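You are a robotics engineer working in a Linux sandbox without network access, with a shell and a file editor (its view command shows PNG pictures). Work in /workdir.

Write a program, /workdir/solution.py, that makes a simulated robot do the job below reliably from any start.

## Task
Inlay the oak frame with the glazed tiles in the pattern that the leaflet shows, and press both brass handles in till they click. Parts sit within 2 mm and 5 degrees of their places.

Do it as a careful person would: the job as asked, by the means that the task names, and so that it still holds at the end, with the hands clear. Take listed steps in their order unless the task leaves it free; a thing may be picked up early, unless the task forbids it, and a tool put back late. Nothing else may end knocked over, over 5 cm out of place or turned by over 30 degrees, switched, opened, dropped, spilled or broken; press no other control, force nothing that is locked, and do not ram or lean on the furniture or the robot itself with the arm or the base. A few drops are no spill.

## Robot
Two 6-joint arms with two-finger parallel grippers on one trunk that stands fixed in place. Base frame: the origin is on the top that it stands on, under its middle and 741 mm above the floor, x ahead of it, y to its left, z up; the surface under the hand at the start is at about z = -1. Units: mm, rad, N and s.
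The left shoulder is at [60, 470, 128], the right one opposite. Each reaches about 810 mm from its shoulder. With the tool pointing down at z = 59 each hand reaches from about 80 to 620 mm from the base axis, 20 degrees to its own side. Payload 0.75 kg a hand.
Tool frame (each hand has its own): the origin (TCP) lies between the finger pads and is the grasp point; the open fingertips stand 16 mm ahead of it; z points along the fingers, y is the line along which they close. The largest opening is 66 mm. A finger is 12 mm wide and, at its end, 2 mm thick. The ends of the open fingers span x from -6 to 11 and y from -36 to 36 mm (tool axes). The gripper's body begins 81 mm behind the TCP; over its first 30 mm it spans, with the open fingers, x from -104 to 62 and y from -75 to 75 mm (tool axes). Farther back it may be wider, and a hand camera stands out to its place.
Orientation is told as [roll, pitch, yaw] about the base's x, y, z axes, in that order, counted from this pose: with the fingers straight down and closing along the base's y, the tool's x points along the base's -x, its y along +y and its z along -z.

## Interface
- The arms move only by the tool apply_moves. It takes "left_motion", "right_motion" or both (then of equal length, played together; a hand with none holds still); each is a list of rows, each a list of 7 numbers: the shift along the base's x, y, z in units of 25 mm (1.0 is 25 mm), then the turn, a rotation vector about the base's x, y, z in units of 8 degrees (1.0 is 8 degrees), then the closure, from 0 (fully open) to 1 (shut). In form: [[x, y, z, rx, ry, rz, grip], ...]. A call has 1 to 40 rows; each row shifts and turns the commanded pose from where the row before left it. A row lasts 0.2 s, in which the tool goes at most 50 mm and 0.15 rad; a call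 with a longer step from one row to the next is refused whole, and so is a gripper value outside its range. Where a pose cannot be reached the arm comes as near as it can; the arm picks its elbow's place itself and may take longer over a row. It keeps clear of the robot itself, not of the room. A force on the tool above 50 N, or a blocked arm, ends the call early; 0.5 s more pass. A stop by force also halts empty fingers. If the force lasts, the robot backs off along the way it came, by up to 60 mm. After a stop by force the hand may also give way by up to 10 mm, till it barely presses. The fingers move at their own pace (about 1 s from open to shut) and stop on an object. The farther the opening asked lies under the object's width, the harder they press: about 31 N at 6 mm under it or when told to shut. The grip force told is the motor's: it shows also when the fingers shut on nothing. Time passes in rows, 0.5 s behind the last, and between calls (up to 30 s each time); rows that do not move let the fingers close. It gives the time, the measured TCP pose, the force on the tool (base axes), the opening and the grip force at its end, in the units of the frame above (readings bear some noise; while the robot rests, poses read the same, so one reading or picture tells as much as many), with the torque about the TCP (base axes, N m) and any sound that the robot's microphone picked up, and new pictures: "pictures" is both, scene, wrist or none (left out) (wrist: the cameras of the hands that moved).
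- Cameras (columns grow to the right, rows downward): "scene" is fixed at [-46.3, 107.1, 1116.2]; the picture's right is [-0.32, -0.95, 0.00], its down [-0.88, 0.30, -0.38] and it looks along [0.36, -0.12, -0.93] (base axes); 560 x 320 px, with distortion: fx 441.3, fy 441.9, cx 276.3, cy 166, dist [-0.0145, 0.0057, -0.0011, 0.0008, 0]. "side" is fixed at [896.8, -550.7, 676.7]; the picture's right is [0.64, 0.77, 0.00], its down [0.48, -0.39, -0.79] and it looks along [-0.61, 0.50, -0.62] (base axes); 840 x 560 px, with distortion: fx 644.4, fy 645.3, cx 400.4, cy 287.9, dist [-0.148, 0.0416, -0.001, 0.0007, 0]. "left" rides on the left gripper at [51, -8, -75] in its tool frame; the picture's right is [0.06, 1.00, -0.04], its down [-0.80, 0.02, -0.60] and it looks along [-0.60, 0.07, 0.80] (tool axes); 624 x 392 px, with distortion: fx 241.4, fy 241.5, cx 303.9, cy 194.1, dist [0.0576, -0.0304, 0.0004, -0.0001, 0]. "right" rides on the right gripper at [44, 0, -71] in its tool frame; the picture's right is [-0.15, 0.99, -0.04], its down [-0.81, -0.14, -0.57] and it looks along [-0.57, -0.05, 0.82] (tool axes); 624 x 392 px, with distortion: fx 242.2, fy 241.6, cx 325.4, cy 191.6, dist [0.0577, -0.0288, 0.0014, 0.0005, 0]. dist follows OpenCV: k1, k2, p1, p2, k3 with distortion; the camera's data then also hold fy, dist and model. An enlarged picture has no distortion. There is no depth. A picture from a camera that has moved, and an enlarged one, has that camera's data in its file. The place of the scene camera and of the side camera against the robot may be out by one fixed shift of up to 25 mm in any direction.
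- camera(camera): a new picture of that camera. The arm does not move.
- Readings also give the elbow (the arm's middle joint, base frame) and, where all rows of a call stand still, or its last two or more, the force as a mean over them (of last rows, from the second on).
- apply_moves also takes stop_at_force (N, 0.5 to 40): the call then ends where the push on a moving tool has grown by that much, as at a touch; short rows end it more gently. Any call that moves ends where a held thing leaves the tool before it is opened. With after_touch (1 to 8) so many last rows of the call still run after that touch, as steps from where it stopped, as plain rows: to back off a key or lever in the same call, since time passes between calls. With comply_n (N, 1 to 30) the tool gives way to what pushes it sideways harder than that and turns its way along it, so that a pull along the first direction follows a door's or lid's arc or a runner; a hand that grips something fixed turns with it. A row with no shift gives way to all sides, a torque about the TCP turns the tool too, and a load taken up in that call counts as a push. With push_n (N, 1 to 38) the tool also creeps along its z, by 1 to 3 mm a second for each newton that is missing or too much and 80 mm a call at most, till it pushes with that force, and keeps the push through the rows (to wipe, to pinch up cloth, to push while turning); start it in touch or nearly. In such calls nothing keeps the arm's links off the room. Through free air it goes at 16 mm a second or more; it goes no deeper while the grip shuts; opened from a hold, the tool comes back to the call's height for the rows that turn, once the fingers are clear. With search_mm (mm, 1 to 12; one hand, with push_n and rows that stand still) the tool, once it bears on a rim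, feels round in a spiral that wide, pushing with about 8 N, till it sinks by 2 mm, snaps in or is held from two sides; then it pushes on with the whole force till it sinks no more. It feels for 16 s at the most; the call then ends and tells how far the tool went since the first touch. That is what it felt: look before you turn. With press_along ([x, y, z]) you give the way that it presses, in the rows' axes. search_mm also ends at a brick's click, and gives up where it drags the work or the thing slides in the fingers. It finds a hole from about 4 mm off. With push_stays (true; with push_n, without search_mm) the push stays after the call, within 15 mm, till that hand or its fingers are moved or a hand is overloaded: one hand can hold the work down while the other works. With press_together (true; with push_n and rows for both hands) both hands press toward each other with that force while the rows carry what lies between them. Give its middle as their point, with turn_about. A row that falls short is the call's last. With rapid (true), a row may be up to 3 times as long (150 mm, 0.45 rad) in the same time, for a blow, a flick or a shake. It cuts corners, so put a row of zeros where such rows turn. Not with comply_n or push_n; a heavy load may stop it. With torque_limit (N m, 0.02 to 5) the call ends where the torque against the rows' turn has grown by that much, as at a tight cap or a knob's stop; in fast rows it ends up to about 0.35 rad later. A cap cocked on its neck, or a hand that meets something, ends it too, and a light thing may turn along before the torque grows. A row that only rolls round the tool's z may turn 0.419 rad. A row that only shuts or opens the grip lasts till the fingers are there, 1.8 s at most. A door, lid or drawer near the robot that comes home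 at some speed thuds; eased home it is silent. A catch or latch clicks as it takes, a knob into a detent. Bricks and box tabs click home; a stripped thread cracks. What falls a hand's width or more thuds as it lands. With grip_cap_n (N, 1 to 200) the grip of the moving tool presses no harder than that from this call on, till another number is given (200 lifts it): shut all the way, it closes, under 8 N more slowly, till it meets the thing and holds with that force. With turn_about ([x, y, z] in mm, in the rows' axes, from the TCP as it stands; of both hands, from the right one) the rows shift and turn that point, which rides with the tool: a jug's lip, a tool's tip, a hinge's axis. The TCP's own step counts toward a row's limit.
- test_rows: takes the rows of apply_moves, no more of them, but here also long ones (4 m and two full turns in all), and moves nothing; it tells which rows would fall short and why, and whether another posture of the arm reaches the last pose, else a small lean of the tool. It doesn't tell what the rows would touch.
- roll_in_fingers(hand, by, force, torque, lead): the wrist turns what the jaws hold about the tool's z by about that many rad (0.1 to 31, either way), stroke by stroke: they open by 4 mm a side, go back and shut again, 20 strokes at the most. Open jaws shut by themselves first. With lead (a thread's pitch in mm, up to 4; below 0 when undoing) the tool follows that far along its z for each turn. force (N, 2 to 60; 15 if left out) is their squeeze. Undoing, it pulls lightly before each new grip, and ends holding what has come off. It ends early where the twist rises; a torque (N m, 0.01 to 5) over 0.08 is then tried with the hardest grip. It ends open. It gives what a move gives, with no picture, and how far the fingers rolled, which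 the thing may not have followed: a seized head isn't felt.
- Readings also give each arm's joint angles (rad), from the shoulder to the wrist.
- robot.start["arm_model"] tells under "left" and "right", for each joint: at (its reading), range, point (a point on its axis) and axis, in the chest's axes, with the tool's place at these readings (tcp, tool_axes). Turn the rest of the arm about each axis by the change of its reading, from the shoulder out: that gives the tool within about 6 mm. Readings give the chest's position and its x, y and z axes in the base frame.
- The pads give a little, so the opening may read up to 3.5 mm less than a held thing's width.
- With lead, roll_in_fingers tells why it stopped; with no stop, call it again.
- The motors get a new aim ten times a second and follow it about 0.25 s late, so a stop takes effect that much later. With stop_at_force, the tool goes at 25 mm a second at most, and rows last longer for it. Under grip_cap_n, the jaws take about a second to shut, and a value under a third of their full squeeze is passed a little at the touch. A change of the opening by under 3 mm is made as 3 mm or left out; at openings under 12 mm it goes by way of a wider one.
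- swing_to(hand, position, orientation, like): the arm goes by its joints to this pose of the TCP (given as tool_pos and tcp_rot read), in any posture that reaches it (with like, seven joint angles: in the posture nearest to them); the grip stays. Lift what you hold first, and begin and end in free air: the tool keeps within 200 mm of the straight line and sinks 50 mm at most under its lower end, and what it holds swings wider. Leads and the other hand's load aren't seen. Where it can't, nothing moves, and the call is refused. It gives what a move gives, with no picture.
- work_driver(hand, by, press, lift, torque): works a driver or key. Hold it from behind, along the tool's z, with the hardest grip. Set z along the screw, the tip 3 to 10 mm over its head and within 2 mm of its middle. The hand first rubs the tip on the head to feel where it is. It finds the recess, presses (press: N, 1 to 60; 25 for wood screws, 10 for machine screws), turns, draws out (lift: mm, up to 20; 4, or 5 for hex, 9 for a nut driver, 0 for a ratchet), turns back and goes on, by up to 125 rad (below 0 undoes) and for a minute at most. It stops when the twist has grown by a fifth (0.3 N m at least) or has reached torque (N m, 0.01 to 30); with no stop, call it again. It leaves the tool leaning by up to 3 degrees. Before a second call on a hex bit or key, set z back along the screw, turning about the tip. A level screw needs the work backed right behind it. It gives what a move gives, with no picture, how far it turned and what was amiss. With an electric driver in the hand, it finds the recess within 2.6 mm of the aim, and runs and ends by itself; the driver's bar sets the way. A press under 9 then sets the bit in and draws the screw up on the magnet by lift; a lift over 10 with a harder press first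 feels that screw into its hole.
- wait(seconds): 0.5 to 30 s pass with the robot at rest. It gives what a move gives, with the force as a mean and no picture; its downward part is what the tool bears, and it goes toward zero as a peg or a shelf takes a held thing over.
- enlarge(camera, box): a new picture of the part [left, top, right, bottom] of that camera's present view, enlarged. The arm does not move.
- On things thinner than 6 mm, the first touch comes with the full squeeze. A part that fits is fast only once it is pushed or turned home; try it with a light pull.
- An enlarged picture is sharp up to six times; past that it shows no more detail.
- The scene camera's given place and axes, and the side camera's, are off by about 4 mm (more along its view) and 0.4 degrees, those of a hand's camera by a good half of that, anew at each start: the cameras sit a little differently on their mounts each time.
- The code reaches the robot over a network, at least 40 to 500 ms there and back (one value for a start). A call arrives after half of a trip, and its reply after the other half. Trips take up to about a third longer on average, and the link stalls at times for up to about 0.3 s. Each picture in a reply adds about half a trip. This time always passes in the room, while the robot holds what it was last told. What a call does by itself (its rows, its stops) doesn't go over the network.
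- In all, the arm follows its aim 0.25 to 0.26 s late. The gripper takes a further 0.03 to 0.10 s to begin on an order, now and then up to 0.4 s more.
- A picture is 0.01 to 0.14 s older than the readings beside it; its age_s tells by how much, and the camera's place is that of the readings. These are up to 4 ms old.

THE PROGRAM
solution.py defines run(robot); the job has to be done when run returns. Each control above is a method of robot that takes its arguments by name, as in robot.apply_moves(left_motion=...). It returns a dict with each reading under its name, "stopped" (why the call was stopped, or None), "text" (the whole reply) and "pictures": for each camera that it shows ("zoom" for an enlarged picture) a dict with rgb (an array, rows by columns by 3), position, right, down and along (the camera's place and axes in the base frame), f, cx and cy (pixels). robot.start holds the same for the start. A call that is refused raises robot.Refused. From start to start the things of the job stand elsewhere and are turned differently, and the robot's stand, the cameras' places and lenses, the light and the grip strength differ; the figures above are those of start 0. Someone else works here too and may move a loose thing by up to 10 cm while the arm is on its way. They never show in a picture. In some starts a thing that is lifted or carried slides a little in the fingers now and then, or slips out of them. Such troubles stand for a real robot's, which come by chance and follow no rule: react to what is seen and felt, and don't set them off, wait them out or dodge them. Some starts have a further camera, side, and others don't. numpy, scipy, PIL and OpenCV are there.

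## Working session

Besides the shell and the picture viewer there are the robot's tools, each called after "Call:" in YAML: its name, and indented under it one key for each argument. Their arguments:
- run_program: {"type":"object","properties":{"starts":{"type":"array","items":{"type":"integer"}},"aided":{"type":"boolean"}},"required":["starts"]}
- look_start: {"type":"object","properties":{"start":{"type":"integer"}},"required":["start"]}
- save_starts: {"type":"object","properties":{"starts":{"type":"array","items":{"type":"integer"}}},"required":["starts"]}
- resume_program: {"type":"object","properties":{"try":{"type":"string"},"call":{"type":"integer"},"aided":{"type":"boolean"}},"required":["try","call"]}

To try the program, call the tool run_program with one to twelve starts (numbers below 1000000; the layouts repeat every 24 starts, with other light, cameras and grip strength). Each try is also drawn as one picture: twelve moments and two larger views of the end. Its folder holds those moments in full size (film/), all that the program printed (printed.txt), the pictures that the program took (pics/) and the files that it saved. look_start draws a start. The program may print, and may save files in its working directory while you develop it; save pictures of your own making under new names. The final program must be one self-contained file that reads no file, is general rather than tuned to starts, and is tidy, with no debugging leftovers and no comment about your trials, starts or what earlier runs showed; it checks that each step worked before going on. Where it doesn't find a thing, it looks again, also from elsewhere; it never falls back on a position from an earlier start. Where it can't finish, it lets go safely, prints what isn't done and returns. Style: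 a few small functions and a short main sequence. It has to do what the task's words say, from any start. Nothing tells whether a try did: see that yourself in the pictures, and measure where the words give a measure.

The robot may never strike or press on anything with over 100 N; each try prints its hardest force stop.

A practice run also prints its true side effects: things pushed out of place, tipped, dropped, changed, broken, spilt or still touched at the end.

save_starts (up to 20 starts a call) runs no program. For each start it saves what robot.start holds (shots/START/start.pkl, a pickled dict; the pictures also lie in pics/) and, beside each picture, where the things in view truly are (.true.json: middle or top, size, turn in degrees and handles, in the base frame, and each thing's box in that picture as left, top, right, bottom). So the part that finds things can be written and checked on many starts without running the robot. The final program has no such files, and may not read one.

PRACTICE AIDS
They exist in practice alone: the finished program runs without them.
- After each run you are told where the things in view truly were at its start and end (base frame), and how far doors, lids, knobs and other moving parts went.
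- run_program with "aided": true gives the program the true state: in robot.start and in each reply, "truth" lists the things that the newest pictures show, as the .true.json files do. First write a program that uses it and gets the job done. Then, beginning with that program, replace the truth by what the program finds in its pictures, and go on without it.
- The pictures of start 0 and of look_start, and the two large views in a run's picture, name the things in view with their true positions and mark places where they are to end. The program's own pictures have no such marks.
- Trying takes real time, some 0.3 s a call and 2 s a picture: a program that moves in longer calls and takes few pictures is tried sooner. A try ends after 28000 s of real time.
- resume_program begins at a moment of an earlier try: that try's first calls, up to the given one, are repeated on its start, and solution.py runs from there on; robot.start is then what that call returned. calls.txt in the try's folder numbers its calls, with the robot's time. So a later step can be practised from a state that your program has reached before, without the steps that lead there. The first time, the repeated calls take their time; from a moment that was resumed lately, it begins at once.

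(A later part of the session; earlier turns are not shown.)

```bash
cd /workdir && cat src/50_bench* src/60_plan*
```

```text
# ---------------------------------------------------------------- what lies where

class Thing:
    """A body at a place; for a part also what is known of its colour."""

    def __init__(self, shape, place):
        self.shape, self.place = shape, place
        self.tint, self.seen_close, self.score = np.zeros(2), False, 1.0

    @property
    def middle(self):
        return carry(self.place, self.shape.middle)

    @property
    def corners(self):
        return carry(self.place, self.shape.corners)

    @property
    def core(self):
        return carry(self.place, self.shape.core)

    @property
    def colour(self):
        red, yellow = self.tint
        if self.shape is HANDLE:
            return "brass"
        if self.shape is SMALL or (self.shape is SQUARE and red - yellow / 2 > 0.25):
            return "red"
        if self.shape is SQUARE and red < -0.12:
            return "teal"
        return "yellow" if yellow > 0.55 else "white"

    def distance(self, points):
        return self.shape.distance(carry(inv(self.place), points))

    def misfit(self, goal):
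        """How far its corners are from where they would be at the goal: sideways and in height."""
        gaps = self.corners - carry(self.nearest(goal), self.shape.corners)
        return norm(gaps[:, :2], axis=1).max(), abs(gaps[:, 2]).max()

    def nearest(self, goal):
        """Of the poses that come to the same as the goal, the one that is least turned from its own."""
        return max((goal @ twin for twin in self.shape.twins), key=lambda place: place[:3, 0] @ self.place[:3, 0])

    def note_colour(self, view):
        """Glare only ever pales a glaze, so the strongest tint seen is kept."""
        self.tint = max(self.tint, view.tint(self.core), key=norm)


class Slot:
    """A part's place in the frame."""

    def __init__(self, colour, shape, place):
        self.colour, self.shape, self.place, self.filled = colour, shape, place, False

    def __str__(self):
        return f"{self.colour} {self.shape.name} at {self.place[:2, 3].round()}"


def clearance(things, points, most=30.0):
    """How far each point is from the nearest of the things, up to `most`."""
    flat = np.reshape(points, (-1, 3))
    result, low, high = np.full(len(flat), most), flat.min(0) - most, flat.max(0) + most
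    for thing in things:
        corners = thing.corners
        if (corners.max(0) > low).all() and (corners.min(0) < high).all():
            near = flat[:, 2] < corners[:, 2].max() + most
            result[near] = np.minimum(result[near], thing.distance(flat[near]))
    return result.reshape(np.shape(points)[:-1])


def resting(shape, attitude, spot):
    """The shape in this attitude with its middle over the spot and its lowest point at its level."""
    offset = np.append(carry(attitude, shape.middle)[:2], (shape.corners @ attitude[2, :3]).min())
    return pose(spot - offset) @ attitude


def recognise(view, shapes, spots, radius):
    """Unknown things of these shapes within `radius` of a spot, the best seen first."""
    things = []
    for rare in (0, 1):
        for shape in shapes:
            guesses = [resting(shape, yawed(yaw) @ attitude, spot) for spot in spots for attitude in shape.attitudes[rare]
                       for yaw in range(0, 360 // (len(shape.twins) if attitude[2, 2] == 1 else 1), 6 + 3 * rare)]
            for guess, tilt in product(search(view, shape, guesses, radius), (DEG / 4, 20 * DEG)[rare:]):
                place, found = fit([view], shape, guess, 4, (10, 10, 4, tilt, tilt, 10 * DEG))
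                print('      ', getattr(shape, 'name', 'strip'), rare, round(found, 2)) if VERBOSE>1 else 0 #DEV
                thing = Thing(shape, place)
                thing.note_colour(view)
                thing.score = found - 0.03 * (rare + (tilt > DEG)) + 0.1 * (shape is HANDLE) - ((place - guess)[2, 3] / 30) ** 2
                if thing.score > 0.55 and clearance(view.known, thing.core).min() > -0.5:
                    things.append(thing)
        if any(thing.score > 0.85 and thing.shape is not STRIP for thing in things):
            break
    return sorted(things, key=lambda thing: -thing.score)


class Bench:
    """The frame, the loose parts and all that the hands have to keep clear of."""

    def __init__(self, frame, view):
        guesses = [raised(frame, -BOARD) @ yawed(yaw) for yaw in np.arange(-8, 8.1, 0.5)]
        mat, found = best_fit([view], MAT, search(view, MAT, guesses, 120, 2.5), reach=8,
                              spread=(20, 20, 0.01, 1e-4, 1e-4, DEG))
        guesses = [mat @ pose((0, -175, MAT.bottom)) @ yawed(yaw) @ turned(60 * DEG * X) for yaw in range(170, 191)]
        leaflet, shown = best_fit([view], LEAFLET, search(view, LEAFLET, guesses, 100, 2.5), reach=10,
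                                  spread=(20, 20, 0.1, DEG, DEG, 3 * DEG))
        if min(found, shown) < 0.35:
            raise Trouble("the mat or the leaflet was not found")
        self.frame, self.mat = Thing(FRAME, frame), Thing(MAT, mat)
        self.furniture = [Thing(EASEL, leaflet), Thing(TRUNK, np.eye(4))]
        self.slots = [Slot(colour, shape, place) for colour, shape, places in STEPS for place in places]
        self.loose, self.doubtful, self.empty = [], [], []
        self.bare = self.patches(view)

    def place(self, slot):
        return self.frame.place @ slot.place

    def patches(self, view):
        """The tone that the view shows at each slot."""
        pixels = [view.pixels(carry(self.place(slot), slot.shape.core)).astype(int).T for slot in self.slots]
        return np.array([np.median(view.tones[rows, columns], axis=0) for columns, rows in pixels])

    def slot_at(self, thing):
        """The slot of its shape that the thing lies in, or nearly so."""
        return next((slot for slot in self.slots if slot.shape is thing.shape and thing.misfit(self.place(slot))[0] < 9), None)

    def laid(self):
        return [Thing(slot.shape, self.place(slot)) for slot in self.slots if slot.filled]

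    def ground(self):
        strips = [thing for thing in self.loose if thing.shape is STRIP]
        return [Thing(TABLE, self.mat.place), self.mat, self.frame] + self.laid() + strips

    def obstacles(self, but=None):
        return self.ground() + self.furniture + [thing for thing in self.loose if thing is not but]

    def under(self, point):
        """The spot on the table, mat or frame under the point."""
        column = grid(point[:1], point[1:2], self.mat.place[2, 3] + np.arange(30, -13, -0.5))
        return column[np.argmax(clearance(self.ground(), column) < 0.25)]

    def around(self, part):
        """The things that may hide some of the part."""
        return [thing for thing in [self.frame] + self.laid() + self.loose
                if thing is not part and thing.distance(part.middle) < 60]

    def put_right(self, thing, view):
        """Level the thing on even ground, and shift it along the line of sight till it rests on the ground."""
        if self.slot_at(thing):
            return
        up = max((thing.place @ inv(thing.shape.attitudes[0][0] @ twin) for twin in thing.shape.twins), key=lambda at: at[2, 2])
        tilt, rough = np.cross(up[:3, 2], Z), np.ptp([self.under(point)[2] for point in thing.core[3::4]])
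        if norm(tilt) < (3.5 if rough > 1 or thing.shape is HANDLE else 12) * DEG:
            thing.place = pose(thing.middle, tilt) @ pose(-thing.middle) @ thing.place
        shifts = np.outer(np.linspace(-0.04, 0.04, 201), (view.camera - thing.place)[:3, 3])
        shifts += np.outer(np.linspace(-5, 5, 201), unit(shifts[-1]))
        free = clearance(self.ground(), thing.corners + shifts[:, None]).min(1) > 0.05
        thing.place = pose(min(shifts[1:][free[1:] & ~free[:-1]], key=norm, default=0 * Z)) @ thing.place

    def missing(self):
        """The shapes of which fewer lie about than are still needed."""
        needed = [slot.shape for slot in self.slots if not slot.filled] + 2 * [STRIP]
        return {shape for shape in needed if sum(thing.shape is shape for thing in self.loose) < needed.count(shape)}

    def leads(self, view):
        """Spots where the view shows corners that nothing known accounts for, the plainest first."""
        level = self.mat.place[2, 3]
        reach = (abs(view.ground(np.indices(view.size).T.reshape(-1, 2), level)[:, :2] - (330, 0)) < (330, 660)).all(1)
        known = [carry(self.furniture[0].place, LEAFLET.corners), *TRUNK.pieces]
        known += [carry(self.mat.place, [a, b, a + MAT.bottom * Z, b + MAT.bottom * Z]) for a, b, _ in MAT.sides]
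        known = np.max([0.7 * view.cover(self.frame.corners), *map(view.cover, known)], axis=0)
        slopes = gradients(cv2.GaussianBlur(view.rgb.astype(np.float32), (0, 0), 1.3))
        slopes *= reach.reshape(known.shape) * (1 - cv2.dilate(known, np.ones((11, 11)))) / (slopes[0] + slopes[1] + 60)
        window = int(35 * view.f / (view.camera[2, 3] - level))
        while True:
            unknown = cv2.erode(view.unknown(), np.ones((9, 9)))
            xx, yy, xy = (cv2.blur(part * unknown, (window, window)) for part in slopes)
            pixel = cv2.minMaxLoc(xx + yy - np.hypot(xx - yy, 2 * xy))[3]
            print('   strength', (xx + yy - np.hypot(xx - yy, 2 * xy)).max()) if VERBOSE else 0 #DEV
            slopes *= cv2.circle(np.ones_like(unknown), pixel, window // 2, 0, -1)
            yield self.under(view.ground(pixel, level + THICK / 2)[0])

    def renew(self, view):
        """Forget the loose things; see where the frame now is, and which slots are plainly empty."""
        guesses = [self.frame.place @ yawed(yaw) for yaw in range(-30, 31, 2)]
        place, found = best_fit([view], FRAME, [self.frame.place] + search(view, FRAME, guesses, 110, 2),
                                reach=6, spread=(10, 10, 0.01, 1e-4, 1e-4, 2 * DEG))
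        print('  renew', round(found, 2), d6(self.frame.place, place)) #DEV
        if found > 0.3 and self.frame.misfit(place)[0] > 0.7:
            self.frame.place = place
        self.empty = [slot for slot, change in zip(self.slots, self.patches(view) - self.bare)
                      if norm(change) < 0.18 and not slot.filled and slot.shape is not HANDLE]
        self.loose, self.doubtful = [], []

    def survey(self, view):
        """Follow up the leads in the view till all parts are found."""
        view.known = self.loose + self.laid()
        for spot in islice(self.leads(view), 18 + len(self.slots) - len(view.known)):
            if not self.missing():
                break
            print('   lead', spot.round()) if VERBOSE else 0 #DEV
            things = recognise(view.crop(spot, 110), (SQUARE, LARGE, SMALL, HANDLE, STRIP), [spot], 40)
            things = [thing for thing in things if self.slot_at(thing) not in self.empty]
            if things and things[0].score > 0.78:
                self.put_right(things[0], view)
                self.loose.append(things[0])
                view.known.append(things[0])
                print('      ', getattr(things[0].shape, 'name', 'strip'), p6(things[0].place), round(things[0].score, 2), things[0].tint) if VERBOSE else 0 #DEV
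            else:
                self.doubtful += {thing.shape: thing for thing in reversed(things)}.values()
# ---------------------------------------------------------------- choosing arm, grasp and way

Plan = namedtuple("Plan", "arm grasp aside width goal slot")    # no slot: the goal is a stop on the way


def room(obstacles, tools, pieces):
    """For each tool pose, how far these pieces of the hand keep from the obstacles."""
    points = np.concatenate(pieces, axis=-2)
    placed = points @ np.swapaxes(tools[..., :3, :3], -1, -2) + tools[..., None, :3, 3]
    return (clearance(obstacles, placed, 24.0) - 0.05 * (TIP[2] - points[..., 2]).clip(0)).min(-1)


def strain(arms, obstacles, tools):
    """For each arm and tool pose, how awkward it is; infinite where it can't be had."""
    tilt = np.arccos(-tools[:, 2, 2].clip(-1, 1))
    costs = []
    for arm in arms:
        joints, margins = arm.solve(tools)
        fine = (margins > 0.15) & arm.reaches(raised(tools, 55)) & (tilt < 66 * DEG)
        cost = (tilt / 0.45) ** 2 + 0.4 / margins.clip(0.1) + 0.1 * joints[:, 5] ** 2
        costs.append(np.where(fine, cost + np.tanh(abs(joints - arm.joints).max(1)), np.inf))
    costs = np.array(costs)
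    some = np.isfinite(costs).any(0)
    if some.any():
        costs[:, some] += np.where(room(obstacles, tools[some], BODY + [piece - 45 * Z for piece in BODY[1::2]]) > 2, 0, np.inf)
    return costs


def pick_costs(arms, obstacles, shape, place, onward=0):
    """For each arm and grasp the cost of picking the part up there and going on, and for each grasp its best shift."""
    tools, costs = place @ shape.grasps, np.tile(shape.costs, (2, 1)) + onward
    some = np.isfinite(costs).any(0)
    if some.any():
        costs[:, some] += strain(arms, obstacles, tools[some])
        costs[:, some] += np.where([arm.reaches(tools[some] @ pose(-45 * Z)) for arm in arms], 0, np.inf)
    some, best = np.isfinite(costs).any(0), np.zeros(len(tools), int)
    shifts = grid([0], (0, -3, 3), shape.depth * np.array([0, -0.25, -0.5, -0.68]))
    if some.any():
        gaps = np.array([room(obstacles, tools[some] @ pose(shift), fingers(shape.widths[some] + 10)) for shift in shifts])
        extras = np.where(gaps > 0.3, 0.7 * (3 - gaps).clip(0), np.inf) + abs(shifts) @ [[0], [0.4], [1.2]]
        costs[:, some] += extras.min(0)
        best[some] = extras.argmin(0)
    return costs, shifts[best]


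def put_costs(arms, obstacles, shape, place):
    """For each arm and grasp the cost of setting the part down there."""
    tools = raised(place, 11) @ shape.grasps
    costs = strain(arms, obstacles, place @ shape.grasps)
    some = np.isfinite(costs).any(0)
    if some.any():
        costs[:, some] += np.where(room(obstacles, tools[some], fingers(shape.widths[some] + 6)) > 0.5, 0, np.inf)
    return costs


def stops(bench, thing):
    """Where a part may be set down on its way, the last stop first."""
    shape, frame = thing.shape, bench.frame.place
    spots = [*grid([120], (0, -70, 70), [0]), *carry(frame, grid((-220, 220), (-40, 40), [0]))]
    for kinds in (shape.attitudes[0], shape.attitudes[0] + shape.tipped(48)):
        yield [resting(shape, yawed(yaw) @ kind, bench.under(spot))
               for spot, kind, yaw in product(spots, kinds, range(0, 360, 45))]


def easiest(arms, obstacles, spots):
    """The arm and tool pose that bring the fingertips to one of the spots with least strain."""
    tools, _, costs = pinches([(spot, 0, 0) for spot in spots])
    costs = costs + strain(arms, obstacles, tools)
    if costs.min() == np.inf:
        raise Trouble(f"no hand gets to {spots[0][:3, 3].round()}")
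    arm, tool = np.unravel_index(costs.argmin(), costs.shape)
    return arms[arm], tools[tool]


def plan_move(arms, bench, thing, slots, failures):
    """The next move that brings the part to one of the slots, by as few stops as can be."""
    shape, obstacles = thing.shape, bench.obstacles(but=thing)
    others = bench.furniture + bench.laid() + [other for other in bench.loose if other is not thing]
    picks, shifts = pick_costs(arms, obstacles, shape, thing.place)
    picks += 2 * max(0, failures - 1) * np.random.default_rng(failures).random(picks.shape)
    onward = np.full(picks.shape, np.inf)
    for stage, places in enumerate(chain([map(bench.place, slots)], stops(bench, thing))):
        goals, costs = [], [np.full(picks.shape, np.inf)]
        for index, place in enumerate(places):
            part = Thing(shape, place)
            if stage == 0 or clearance(others, np.vstack([part.corners, part.core])).min() > 10:
                rest = pick_costs(arms, obstacles, shape, place, onward)[0].min() if stage else 0
                for twin in shape.twins * int(rest < np.inf):
                    goals.append((place @ twin, None if stage else slots[index]))
                    costs.append(put_costs(arms, obstacles, shape, place @ twin) + rest)
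        totals = costs + picks
        goal, arm, grasp = np.unravel_index(totals.argmin(), totals.shape)
        if totals.min() < np.inf:
            print('  plan', stage, arms[arm].name, 'cost', totals.min().round(1), 'pick', p6(thing.place @ shape.grasps[grasp] @ DOWN), shifts[grasp], 'put', p6(goals[goal - 1][0] @ shape.grasps[grasp] @ DOWN)) #DEV
            return Plan(arms[arm], shape.grasps[grasp] @ pose(shifts[grasp]), shifts[grasp, 1], shape.widths[grasp], *goals[goal - 1])
        onward = np.minimum(onward, np.min(costs, axis=0))
    raise Trouble(f"no way was found to move the {thing.colour} {shape.name}")
```

```bash
cd /workdir && cat src/70_job* src/80_errand*
```

```text
# ---------------------------------------------------------------- the robot at the bench

class Worker:
    """Both arms and the scene camera at the bench."""

    def __init__(self, robot):
        self.arms, self.scene = [Arm(robot, "left"), Arm(robot, "right")], Camera(robot, "scene")
        self.stand_clear()
        seen = find_frame(self.scene)
        frame = calibrate(self.arms, seen)
        self.scene_pose = frame @ inv(seen) @ camera_pose(self.scene.whole)
        view = self.scene.scan(self.scene_pose, 4)
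        keep('cal', frame=frame, seen=seen, arms={a.name: (a.zero, a.mount) for a in self.arms}); print('frame', p6(frame)) #DEV
        self.bench = Bench(frame, view)

    def other(self, arm):
        return self.arms[arm is self.arms[0]]

    def stand_clear(self):
        for arm in self.arms:
            arm.anchor()
            arm.park()
            arm.grip(OPEN)

    def go(self, arm, goal, load=()):
        """Travel to the goal as low as the way is clear; `load` holds points of a carried part."""
        pieces = [*fingers(max(arm.width, arm.opening)), *BODY, *load]
        arm.anchor()
        for height, gap in ((62, 8), (80, 8), (100, 6), (130, 3), (170, 0), (220, -5)):
            height += self.bench.mat.place[2, 3]
            path = arm.route(goal, height)
            tools = np.array([arm.pose_at(joints) for ends in zip([arm.joints, *path], path) for joints in np.linspace(*ends, 3)])
            if room(self.bench.obstacles(), tools[tools[:, 2, 3] > height - 2], pieces).min() > gap:
                return arm.follow(path)
        raise Trouble(f"the {arm.name} hand has no clear way")

    def watch(self, arm, point):
        """Bring the hand's camera to look at the point from the arm's own side."""
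        arm.opening = OPEN
        self.go(arm, pose(point + (0, 215 * arm.side, 155)) @ yawed(-90 * arm.side) @ turned(-45 * DEG * Y) @ DOWN)

    def reach(self, arm, goal, opening):
        """Send the empty hand to the goal, once the other one is out of its way."""
        other, arm.opening = self.other(arm), opening
        if other.side * other.pose[1, 3] < 400 or other.pose[2, 3] < 150:
            self.watch(other, np.array([320, 200 * other.side, 20]))
        self.go(arm, goal)

    def take_stock(self):
        """Find the loose parts anew: with the scene camera, and with the hands' cameras if some are missing."""
        self.stand_clear()
        view = self.scene.scan(self.scene_pose, 4)
        self.bench.renew(view)
        self.bench.survey(view)
        keep('scan', view, frame=self.bench.frame.place, filled=[s.filled for s in self.bench.slots]); print('  missing', [getattr(s, 'name', 'strip') for s in self.bench.missing()]) #DEV
        for (x, y, z, pitch), arm in product([(440, 130, 140, 0), (400, 370, 220, 0.45), (230, 150, 200, 0.2)], self.arms):
            if self.bench.missing():
                self.reach(arm, pose((x, y * arm.side, z), pitch * Y) @ DOWN, OPEN)
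                view = arm.masked(arm.camera.scan(arm.pose @ arm.mount, 2))
                self.bench.survey(view)
                keep('hscan', view); print('  missing', [getattr(s, 'name', 'strip') for s in self.bench.missing()]) #DEV
        keep('stock', loose=[(getattr(t.shape, 'name', 'strip'), t.place, t.tint, t.score) for t in self.bench.loose]) #DEV

    def frame_views(self, arm, part):
        """Views from both hands of the frame and the part, their cameras put right by the frame."""
        bench, watcher = self.bench, self.other(arm)
        views = [arm.look(), arm.masked(watcher.look(bench.frame.corners, 15), BODY)]
        self.note = '' #DEV
        for view in views:
            view.blockers = bench.laid() + [part]
            place, found = fit([view], FRAME, bench.frame.place, 4, (1.0, 0.2 * DEG))
            keep('frameview', view, nominal=bench.frame.place, frame=place, part=part.place, shape=part.shape.name, filled=[s.filled for s in bench.slots]); self.note += ' F%.2f %s' % (found, d6(bench.frame.place, place)) #DEV
            view.camera = bench.frame.place @ inv(place) @ view.camera
            view.blockers = bench.laid() + [bench.frame]
        if found < 0.4:
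            raise Trouble("the frame is not where it was")
        return views

    def touch(self, spots, opening):
        """Set the fingertips down on one of the spots; gives the arm."""
        arm, tool = easiest(self.arms, self.bench.obstacles(), spots)
        self.reach(arm, raised(tool, 9), opening)
        arm.settle(raised(tool, 4), 0.9, 10)
        arm.move(raised(tool, -1), 3)
        return arm

    def press(self, handle):
        """Press the handle down with two fingertips on its bar, harder and harder till it clicks."""
        arm = self.touch([pose(carry(handle.place, BAR * Z) + TUBE * Z, (heading(handle.place[:, 0]) + np.pi / 2) * Z)], 36)
        start, rest, give = arm.pose, arm.aim, arm.yielding(-Z)
        for force in range(6, 50, 4):
            if not arm.snapped and arm.force[2] < 42 and norm(between(start, arm.pose)[:3]) < 6:
                arm.send(arm.paced(np.linspace(arm.aim, rest + force * give, 3)))
                print('   press', force, arm.force, d6(start, arm.pose), arm.width, arm.snapped) #DEV
        arm.send(arm.paced(np.linspace(arm.aim, rest, 4)))
        arm.move(raised(start, 25))

    def nudge(self, tile, goal):
        """Slide a tile that rides on its pocket's edge toward its place, with the fingertips on top of it."""
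        top, home = (carry(place, (*tile.shape.middle[:2], THICK)) for place in (tile.place, tile.nearest(goal)))
        way = unit((home - top + 20 * tile.place[:3, 2]) * (1, 1, 0))
        arm = self.touch([pose(top) @ yawed(yaw) for yaw in range(0, 180, 30)], 0)
        start, give = arm.pose, arm.yielding(-3 * Z)
        arm.follow([joints + give for joints in arm.straight(start, pose(4 * way) @ start, 1)])
        arm.move(raised(arm.pose, 30))

    def seat(self, part, slot):
        """See to it that a part at its slot is right home."""
        goal, handle = self.bench.place(slot), part.shape is HANDLE
        for _ in range(4):
            arm = min(self.arms, key=lambda arm: norm(arm.pose[:3, 3] - goal[:3, 3]))
            if abs(self.other(arm).pose[1, 3] - goal[1, 3]) > 240:
                self.watch(self.other(arm), goal[:3, 3])
            views = self.frame_views(arm, part)
            part.place, _ = track(views, part.shape, part.place, (2, 2, *part.shape.play[2:5], 2 * DEG))
            aside, height = part.misfit(goal)
            keep('measure', place=part.place); print('  SEAT', slot, round(aside, 2), round(height, 2), d6(part.nearest(goal), part.place), self.note) #DEV
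            if handle and max(aside, height) > 6:
                break
            if handle:
                self.press(part)
            slot.filled = any(arm.snapped for arm in self.arms) if handle else aside < 1.9 and height < 1.5
            if slot.filled:
                return self.bench.loose.remove(part)
            if not handle:
                self.nudge(part, goal)
                part.place = goal
        raise Trouble(f"the {slot} does not go home")
# ---------------------------------------------------------------- moving one part

class Errand:
    """One part's move from where it lies to one of the slots, or to a stop on the way."""

    def __init__(self, worker, part, slots, failures):
        self.worker, self.bench, self.part, self.shape = worker, worker.bench, part, part.shape
        self.slots, self.failures = slots, failures
        self.arm = self.plan = self.origin = None
        self.held = None                # the part's pose in the tool frame while it is gripped
        for arm in worker.arms:
            arm.snapped = False

    def inspect(self):
        """Find the part again from close by."""
        part, view = self.part, self.arm.look([self.part.middle], 70)
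        view.known = [thing for thing in self.bench.loose if thing is not part and thing.shape is part.shape]
        guesses = [found.place for found in recognise(view, [self.shape], [self.bench.under(part.middle)], 28)[:3]]
        prior = part.place #DEV
        view.blockers = self.bench.around(part)
        part.place, found = best_fit([view], self.shape, [part.place] + guesses, reach=4)
        keep('inspect', view, shape=self.shape.name, place=part.place, prior=prior, found=found); free = part.place #DEV
        if found < 0.55:
            raise Trouble(f"a {self.shape.name} is not where it was seen")
        part.tint, part.seen_close = part.tint * (1 if part.seen_close else 0.6), True
        part.note_colour(view)
        self.bench.put_right(part, view)
        print('  inspect', self.arm.name[0], round(found, 2), p6(part.place), d6(part.place, free), view.tint(part.core)) #DEV

    def look_over(self):
        """Take a first close look with the hand that gets there best."""
        spots = [pose(self.part.middle + 62 * Z) @ yawed(yaw) for yaw in range(0, 180, 20)]
        self.arm, tool = easiest(self.worker.arms, self.bench.obstacles(), spots)
        self.worker.reach(self.arm, tool, OPEN)
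        self.inspect()

    def approach(self):
        """Plan the move and bring the hand over the part, till the plan stands the look from there."""
        for _ in range(5):
            self.plan = plan = plan_move(self.worker.arms, self.bench, self.part, self.slots, self.failures)
            over = self.part.place @ plan.grasp @ pose(-45 * Z)
            if plan.arm is self.arm and abs(self.arm.path([over])[0] - self.arm.joints).max() < 0.4:
                return
            self.arm = plan.arm
            self.worker.reach(self.arm, over, OPEN)
            self.inspect()
        raise Trouble(f"no grasp of the {self.shape.name} stands a closer look")

    def look_again(self, spread):
        view = self.arm.look(self.part.corners, 10)
        view.blockers = self.bench.around(self.part)
        prior = self.part.place; keep('again', view, shape=self.shape.name, place=prior) #DEV
        self.part.place, _ = track([view], self.shape, self.part.place, spread)
        self.part.note_colour(view)
        KEEP[-1].update(place=self.part.place, prior=prior); print('  again', d6(inv(self.arm.pose) @ prior, inv(self.arm.pose) @ self.part.place)) #DEV

    def pick(self):
        """Grip the part and lift it."""
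        arm, plan, part = self.arm, self.plan, self.part
        arm.opening = plan.width + 10
        arm.move(part.place @ plan.grasp @ pose(-17 * Z), 14)
        self.look_again((1.5, 1.5, 0.3, *self.shape.play[3:]))
        tool = part.place @ plan.grasp
        arm.settle(tool @ pose(-13 * Z), 1.3, 5)
        arm.move(tool @ pose(-0.7 * Z), 4)
        arm.settle(tool, 0.7, 6)
        held, miss = inv(arm.pose) @ part.place, (inv(tool) @ arm.pose)[:3, 3]
        if norm(miss) < 3:
            arm.grip(max(0, plan.width - 9))
        print('  gripped', miss, arm.width, plan.width, arm.force) #DEV
        if not -4 < arm.width - plan.width < 2.5:
            self.let_go(10)
            raise Trouble(f"the {self.shape.name} was not gripped well")
        twist = between(inv(plan.grasp), held)
        self.held = moved(held, np.r_[0, plan.aside - (held @ plan.grasp)[1, 3], 0, -twist[3], 0, -twist[5]])
        self.origin = arm.pose
        self.bench.loose.remove(part)
        arm.move(raised(arm.pose, 25))
        part.place = arm.pose @ self.held
        self.look_again(self.shape.play)
        self.held = inv(arm.pose) @ part.place

    def bring(self, goal):
        self.worker.go(self.arm, goal @ inv(self.held), [carry(self.held, self.shape.corners)])

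    def let_go(self, gap=6):
        self.held = None
        self.arm.grip(min(OPEN, self.plan.width + gap))
        self.arm.move(self.arm.pose @ pose(-28 * Z))

    def put_back(self):
        """Set the part down where it was taken, if it is still in the hand."""
        for arm in self.worker.arms:
            arm.anchor()
        if self.held is not None and self.arm.width > self.plan.width - 5:
            self.arm.move(raised(self.arm.pose, 15))
            self.bring(raised(self.origin, 8) @ self.held)
            self.arm.settle(raised(self.origin, 2), 1.2, 3)
            self.let_go()

    def measure(self, held):
        """See where the held part is against the frame; gives its pose from the tool, as the arm reckons that."""
        arm, part = self.arm, self.part
        part.place = arm.pose @ held
        views = self.worker.frame_views(arm, part)
        tool = views[0].camera @ inv(arm.mount)
        part.place, shifted = track(views, self.shape, tool @ self.held, self.shape.play)
        keep('measure', place=part.place); print('   measure', d6(self.plan.goal, part.place), 'held', d6(self.held, inv(tool) @ part.place), self.worker.note) #DEV
        if shifted:
            self.held = inv(tool) @ part.place
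        part.note_colour(views[0])
        if part.colour != self.plan.slot.colour:
            raise Trouble(f"the {self.shape.name} is not {self.plan.slot.colour} after all")
        return inv(arm.pose) @ part.place

    def steer(self, goal, held, within, tries):
        tool = goal @ inv(held)
        if room(self.bench.obstacles(), tool, BODY) < 0:
            raise Trouble(f"the {self.shape.name} has turned too far in the fingers")
        self.arm.settle(tool, within, tries, carry(held, self.shape.corners))

    def align(self, goal, within, held):
        """Bring the held part to the goal by sight."""
        for _ in range(8):
            self.steer(goal, held, 0.7 * within, 12)
            held = self.measure(held)
            if np.less(self.part.misfit(goal), (within, within + 1)).all():
                return held
            within += 0.07
        raise Trouble(f"the {self.shape.name} could not be lined up")

    def lowest(self, held):
        """How far over the goal the part has to be let go for the opening fingers to touch nothing."""
        heights = np.arange(2.5, 14, 0.5)
        tools = np.array([raised(self.plan.goal, height) @ inv(held) for height in heights])
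        return heights[np.minimum(room(self.bench.obstacles(), tools, fingers(self.plan.width + 6)), 1.2).argmax()]

    def insert(self):
        """Line the part up over its slot, lower it in and let it go."""
        arm, part, handle = self.arm, self.part, self.shape is HANDLE
        goal = self.plan.goal @ pose({LARGE: 0.5, SMALL: -0.5}.get(self.shape, 0) * Y)     # a little away from the rim
        self.bring(raised(goal, THICK + 6))
        self.worker.watch(self.worker.other(arm), goal[:3, 3])
        held = self.align(raised(goal, THICK + 4), 1.5, self.held)
        for _ in range(5):
            arm.move(raised(goal, RIM + 2.5) @ inv(held), 3)
            held = self.align(raised(goal, RIM + 2.5), 0.8, held)
            low = raised(goal, 2.5 if handle else max(4.5, self.lowest(held)))
            arm.move(low @ inv(held), 2)
            self.steer(low, held, *((1.5, 2) if handle else (0.7, 6)))
            held = self.measure(held) if handle else held
            part.place = arm.pose @ held
            print('   lowered', np.round(part.misfit(low), 2), d6(goal, part.place), arm.force) #DEV
            if np.less(part.misfit(low), (3, 1.9) if handle else (0.95, 2)).all():
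                self.let_go(14 if handle else 6)
                part.place = low if handle else self.plan.goal
                return
        raise Trouble(f"the {self.shape.name} did not go in")

    def set_down(self):
        """Leave the part at its stop; a tile that is tipped up is swept over onto its underside."""
        arm, goal = self.arm, raised(self.plan.goal, self.lowest(self.held))
        self.bring(raised(goal, 7))
        arm.settle(goal @ inv(self.held), 0.8, 8)
        if self.plan.width == THICK:
            arm.grip(THICK + 8)
            arm.move(pose(8 * Z - 35 * unit(goal[:3, 2] * (1, 1, 0))) @ arm.pose, 5)
        self.let_go(10)
        self.part.place = self.plan.goal

    def do(self):
        self.look_over()
        slot = self.bench.slot_at(self.part)
        if self.part.colour != self.slots[0].colour:
            return
        if slot not in self.slots or self.failures % 3 == 2:
            self.approach()
            self.pick()
            slot = self.plan.slot
            (self.insert if slot else self.set_down)()
            self.bench.loose.append(self.part)
        if slot:
            self.worker.seat(self.part, slot)


def choose(bench, slot, failures):
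    """The loose part to try next for this kind of slot."""
    parts = [part for part in bench.loose if part.shape is slot.shape and part.colour == slot.colour]
    parts = parts or [part for part in bench.loose if part.shape is slot.shape and not part.seen_close]
    if parts:
        parts.sort(key=lambda part: (part.colour != "white", not part.seen_close, bench.frame.distance(part.middle)))
        return parts[failures // 3 % len(parts)]
    parts = [part for part in bench.doubtful if part.shape is slot.shape and clearance(bench.loose, part.core).min() > -0.5]
    if not parts:
        raise Trouble(f"no {slot.colour} {slot.shape.name} was found")
    part = sorted(parts, key=lambda part: -part.score)[failures % min(3, len(parts))]
    bench.doubtful.remove(part)
    bench.loose.append(part)
    return part


def fill(worker, slots):
    """Fill the slots of one step of the leaflet; after any trouble, tidy up and look afresh."""
    failures = 0
    for _ in range(10 * len(slots)):
        open_slots, errand = [slot for slot in slots if not slot.filled], None
        if not open_slots or failures > 7:
            return
        try:
            errand = Errand(worker, choose(worker.bench, slots[0], failures), open_slots, failures)
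            print('NEXT', slots[0].colour, slots[0].shape.name, p6(errand.part.place), errand.part.tint, 't=', REC[-1][2].get('t')) #DEV
            errand.do()
            failures *= not any(slot.filled for slot in open_slots)
        except Trouble as trouble:
            print('TROUBLE', trouble, [f.name for f in traceback.extract_tb(trouble.__traceback__)][2:]) #DEV
            failures += 1
            TROUBLES.append(1); assert len(TROUBLES) < MAXT #DEV
            if errand:
                errand.put_back()
            worker.take_stock()


def run(robot):
    worker = Worker(robot)
    worker.take_stock()
    for colour, shape, _ in STEPS[FIRST:]:
        fill(worker, [slot for slot in worker.bench.slots if (slot.colour, slot.shape) == (colour, shape)])
    worker.stand_clear()
    print('RESULT', [str(slot) for slot in worker.bench.slots if not slot.filled]) #DEV
    keep('end', worker.scene.look(worker.scene_pose, worker.bench.frame.corners, 20), frame=worker.bench.frame.place) #DEV
FIRST, MAXT, TROUBLES = 0, 7, [] #DEV
```

```bash
cd /workdir && cat dev.py build.py ed.py lg.sh lr.sh sh.py calls.py exp/e_probe.py; ls runs | tail -20
```

```text
import os,sys,glob,json,pickle,cv2,numpy as np
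os.system('cd /workdir && python3 build.py lib')
exec(open('/workdir/tmp/lib.py').read())
print=builtins.print
from mont import mont
def load(run):
    d=glob.glob('/workdir/runs/%s*'%run)[0]
    start,rec,keep=pickle.load(open(d+'/rec.pkl','rb'))
    zs=sorted(glob.glob(d+'/pics/*zoom.png'),key=lambda f:int(os.path.basename(f).split('_')[0]))
    metas=[r[2]['pictures']['zoom'] for r in rec if isinstance(r[2],dict) and 'zoom' in r[2].get('pictures',{})]
    def view(k):
        m=dict(k.get('meta') or metas[k['n']]); m['rgb']=cv2.imread(zs[k['n']])[...,::-1].copy() if k.get('jpg') is None else cv2.imdecode(k['jpg'],1)
        v=View(m,k['camera']); v.clear=cv2.imdecode(k['clear'],0); return v
    return start,rec,keep,view
def draw(v,items=(),s=1,col=(255,255,0)):
    im=cv2.resize(v.rgb[...,::-1],None,fx=s,fy=s,interpolation=cv2.INTER_CUBIC)
    for shape,place in items:
        for u in v.outline(shape,place)[1]: cv2.circle(im,tuple(int(round(x)) for x in (u+.5)*s-.5),1,col,-1)
    return im
def p6(T): return np.r_[T[:3,3],Rotation.from_matrix(T[:3,:3]).as_euler('xyz',degrees=True)].round(1)
class Replay:
    class Refused(Exception): pass
    def __init__(s,run):
        d=glob.glob('/workdir/runs/%s*'%run)[0]; s.start,s.rec,s.keep=pickle.load(open(d+'/rec.pkl','rb')); s.i=0
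        s.zs=sorted(glob.glob(d+'/pics/*zoom.png'),key=lambda f:int(os.path.basename(f).split('_')[0]))
    def __getattr__(s,name):
        def call(**kw):
            while s.rec[s.i][0]!=name: s.i+=1
            r=s.rec[s.i][2]; s.i+=1
            if 'zoom' in r.get('pictures',{}): z=r['pictures']['zoom']; z['rgb']=cv2.imread(s.zs[z['n']])[...,::-1].copy()
            return r
        return call
def undist(w,camera,s=1.5):
    H,W=w['rgb'].shape[:2]
    m1,m2=cv2.initUndistortRectifyMap(np.array([[w['f'],0,w['cx']-.5],[0,w['fy'],w['cy']-.5],[0,0,1]]),np.array(w['dist']),None,np.array([[w['f']*s,0,w['cx']*s-.5],[0,w['f']*s,w['cy']*s-.5],[0,0,1]]),(int(W*s),int(H*s)),cv2.CV_32FC1)
    return View(dict(rgb=cv2.remap(w['rgb'],m1,m2,cv2.INTER_CUBIC),f=w['f']*s,cx=w['cx']*s,cy=w['cy']*s),camera)
def toolpose(r,h): return pose(r[h+'_tool_pos'],Rotation.from_euler('xyz',r[h+'_tcp_rot']).as_rotvec())@DOWN
def topview(v,z,x=(-60,760),y=(-620,620),s=1.):
    xs=np.arange(x[1],x[0],-1/s); ys=np.arange(y[1],y[0],-1/s)
    P=np.stack([*np.meshgrid(xs,ys,indexing='ij'),np.full((len(xs),len(ys)),z)],-1)
    return cv2.remap(v.rgb[...,::-1].copy(),v.pixels(P).astype(np.float32),None,cv2.INTER_LINEAR)
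SH={getattr(s,'name','strip'):s for s in (SQUARE,LARGE,SMALL,HANDLE,STRIP)}
def shots(run,lo,hi,r=60,w=400):
    """crops with overlays of the kept close views between two call numbers"""
    st,rec,K,view=load(run); ims=[];names=[]
    for i,k in enumerate(K):
        if not lo<=k['call']<=hi or k['camera'] is None or k['tag']=='scan': continue
        v=view(k); sh=SH[k['shape']]
        if k['tag']=='frameview':
            m=[q for q in K[i:i+3] if q['tag']=='measure']; fr=k.get('nominal',K[0]['frame'])
            pl=k['frame']@inv(fr)@(m[0]['place'] if m else k['part'])
        else: pl=k['place']
        c=v.crop(carry(pl,sh.middle),r); s=w/c.size[0]; im=draw(c,[(sh,pl)],s)
        if k['tag']=='frameview':
            for u in c.outline(FRAME,k['frame'])[1]: cv2.circle(im,tuple(int(round(x)) for x in (u+.5)*s-.5),1,(0,255,0),-1)
        ims.append(im[:w]); names.append('%d %s'%(k['call'],k['tag']))
    return ims,names
import sys,glob,re
mode=sys.argv[1]
parts=[open(f).read().strip('\n') for f in sorted(glob.glob('/workdir/src/*.py'))]
s='\n\n\n'.join(parts)+'\n'
if mode=='final':
    s=''.join(l for l in s.splitlines(True) if '#DEV' not in l)
else:
    for f in sys.argv[2:]: s+='\n\n'+open(f).read()
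    s+='\n\n'+open('/workdir/exp/recorder.py').read()
open('/workdir/tmp/lib.py' if mode=='lib' else '/workdir/solution.py','w').write(s)
def sub(f,*pairs):
    import glob
    p=glob.glob('/workdir/src/%s*'%f)[0]; s=open(p).read()
    for old,new in zip(pairs[::2],pairs[1::2]):
        if isinstance(old,tuple):
            a=s.index(old[0]); b=s.index(old[1],a) if old[1] else len(s); s=s[:a]+new+s[b:]
        else:
            assert s.count(old)==1,(s.count(old),old); s=s.replace(old,new)
    open(p,'w').write(s)
#!/bin/bash
# usage: lg.sh run [grep pattern]
grep -E "${2:-.}" /workdir/runs/$1*/printed.txt | tr -s ' ' | sed 's/\[ /[/g; s/ \]/]/g' | grep -v '^ *$'
#!/bin/bash
# usage: lr.sh run lo hi [pattern] [width]
./lg.sh $1 "${4:-.}" | awk -F'[][]' -v lo=$2 -v hi=$3 '$2>=lo && $2<=hi' | sed 's/\. / /g; s/\.\]/]/g; s/-0 /0 /g' | cut -c1-${5:-150}
import sys; sys.path.insert(0,"/workdir")
from dev import *
a=sys.argv; r=float(a[2]); ims=[];names=[]
for q in a[3:]:
    lo,hi=(q.split('-')*2)[:2]; i,n=shots(a[1],int(lo),int(hi),r,380); ims+=i; names+=n
mont(ims,min(4,len(ims)),380,names=names)
import sys; sys.path.insert(0,"/workdir")
from dev import *
st,rec,K,view=load(sys.argv[1])
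for q in sys.argv[2:]:
  lo,hi=map(int,(q.split('-')*2)[:2])
  for i in range(lo-1,min(hi,len(rec))):
    n,kw,r=rec[i]
    if n in('enlarge','camera'): continue
    h='left' if 'left_motion' in kw or kw.get('hand')=='left' else 'right'
    if isinstance(r,str): print(i+1,n,'REFUSED',r); continue
    m=np.array(kw.get(h+'_motion',np.zeros((1,7))))
    ex=[l for l in r['text'].split('\n') if not l.startswith(('left','right','chest','t:'))]
    print(i+1,n[:5],h[0],r['text'].split()[1],len(m),(m[:,:6].sum(0)*[25,25,25,8,8,8]).round(1),'->',r[h+'_tool_pos'],'q',np.round(r[h+'_joint angles'],2)[JOINTS],'F',r[h+'_wrist_force'],'w',r[h+'_width'],*[e[:150] for e in ex])
def run(robot):
    arms=[Arm(robot,'left'),Arm(robot,'right')]
    for a in arms: a.anchor(); a.park()
    a=arms[0]; a.travel(pose((300,300,150))@DOWN,0); a.anchor(); T0=a.chain(a.aim); S=np.repeat([25,8*DEG],3)
    def probe(T,step,opening=42):
        c=1-opening/66; ch=between(T0,T)
        rows=[(ch/4/S).tolist()+[c]]*4+[(np.r_[step,0,0,0]/S).tolist()+[c]]*36
        try: r=robot.test_rows(left_motion=rows); keep('probe',T=T,step=step,opening=opening,text=r['text'],keys={k:v for k,v in r.items() if k!='text'})
        except robot.Refused as e: print(e)
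    for az in (-25,-50):
        u=yawed(az)[:3,0]
        for yaw in range(-180,91,30):
            for z in (20,60,120):
                probe(pose(np.array([60,470,z])+250*u)@yawed(yaw)@DOWN,-5*u)
    for yaw in (-90,90):
        for lean in range(-40,41,8):
            for roll in (0,12):
                T=pose((196,412,6))@turned(roll*DEG*Y)@yawed(yaw)@turned(lean*DEG*Y)@DOWN@pose(-TIP)
                probe(raised(T,144),-4*Z)
    for yaw in range(-180,31,30):
        for z in (20,100): probe(pose((220,0,z))@yawed(yaw)@DOWN,-5*X)
012_start33
012_start34
012_start35
013_start24
013_start31
013_start35
014_start24
014_start35
015_start24
015_start31
016_start24
016_start25
016_start26
016_start29
016_start31
017_start24
017_start25
017_start29
017_start31
018_start24
```

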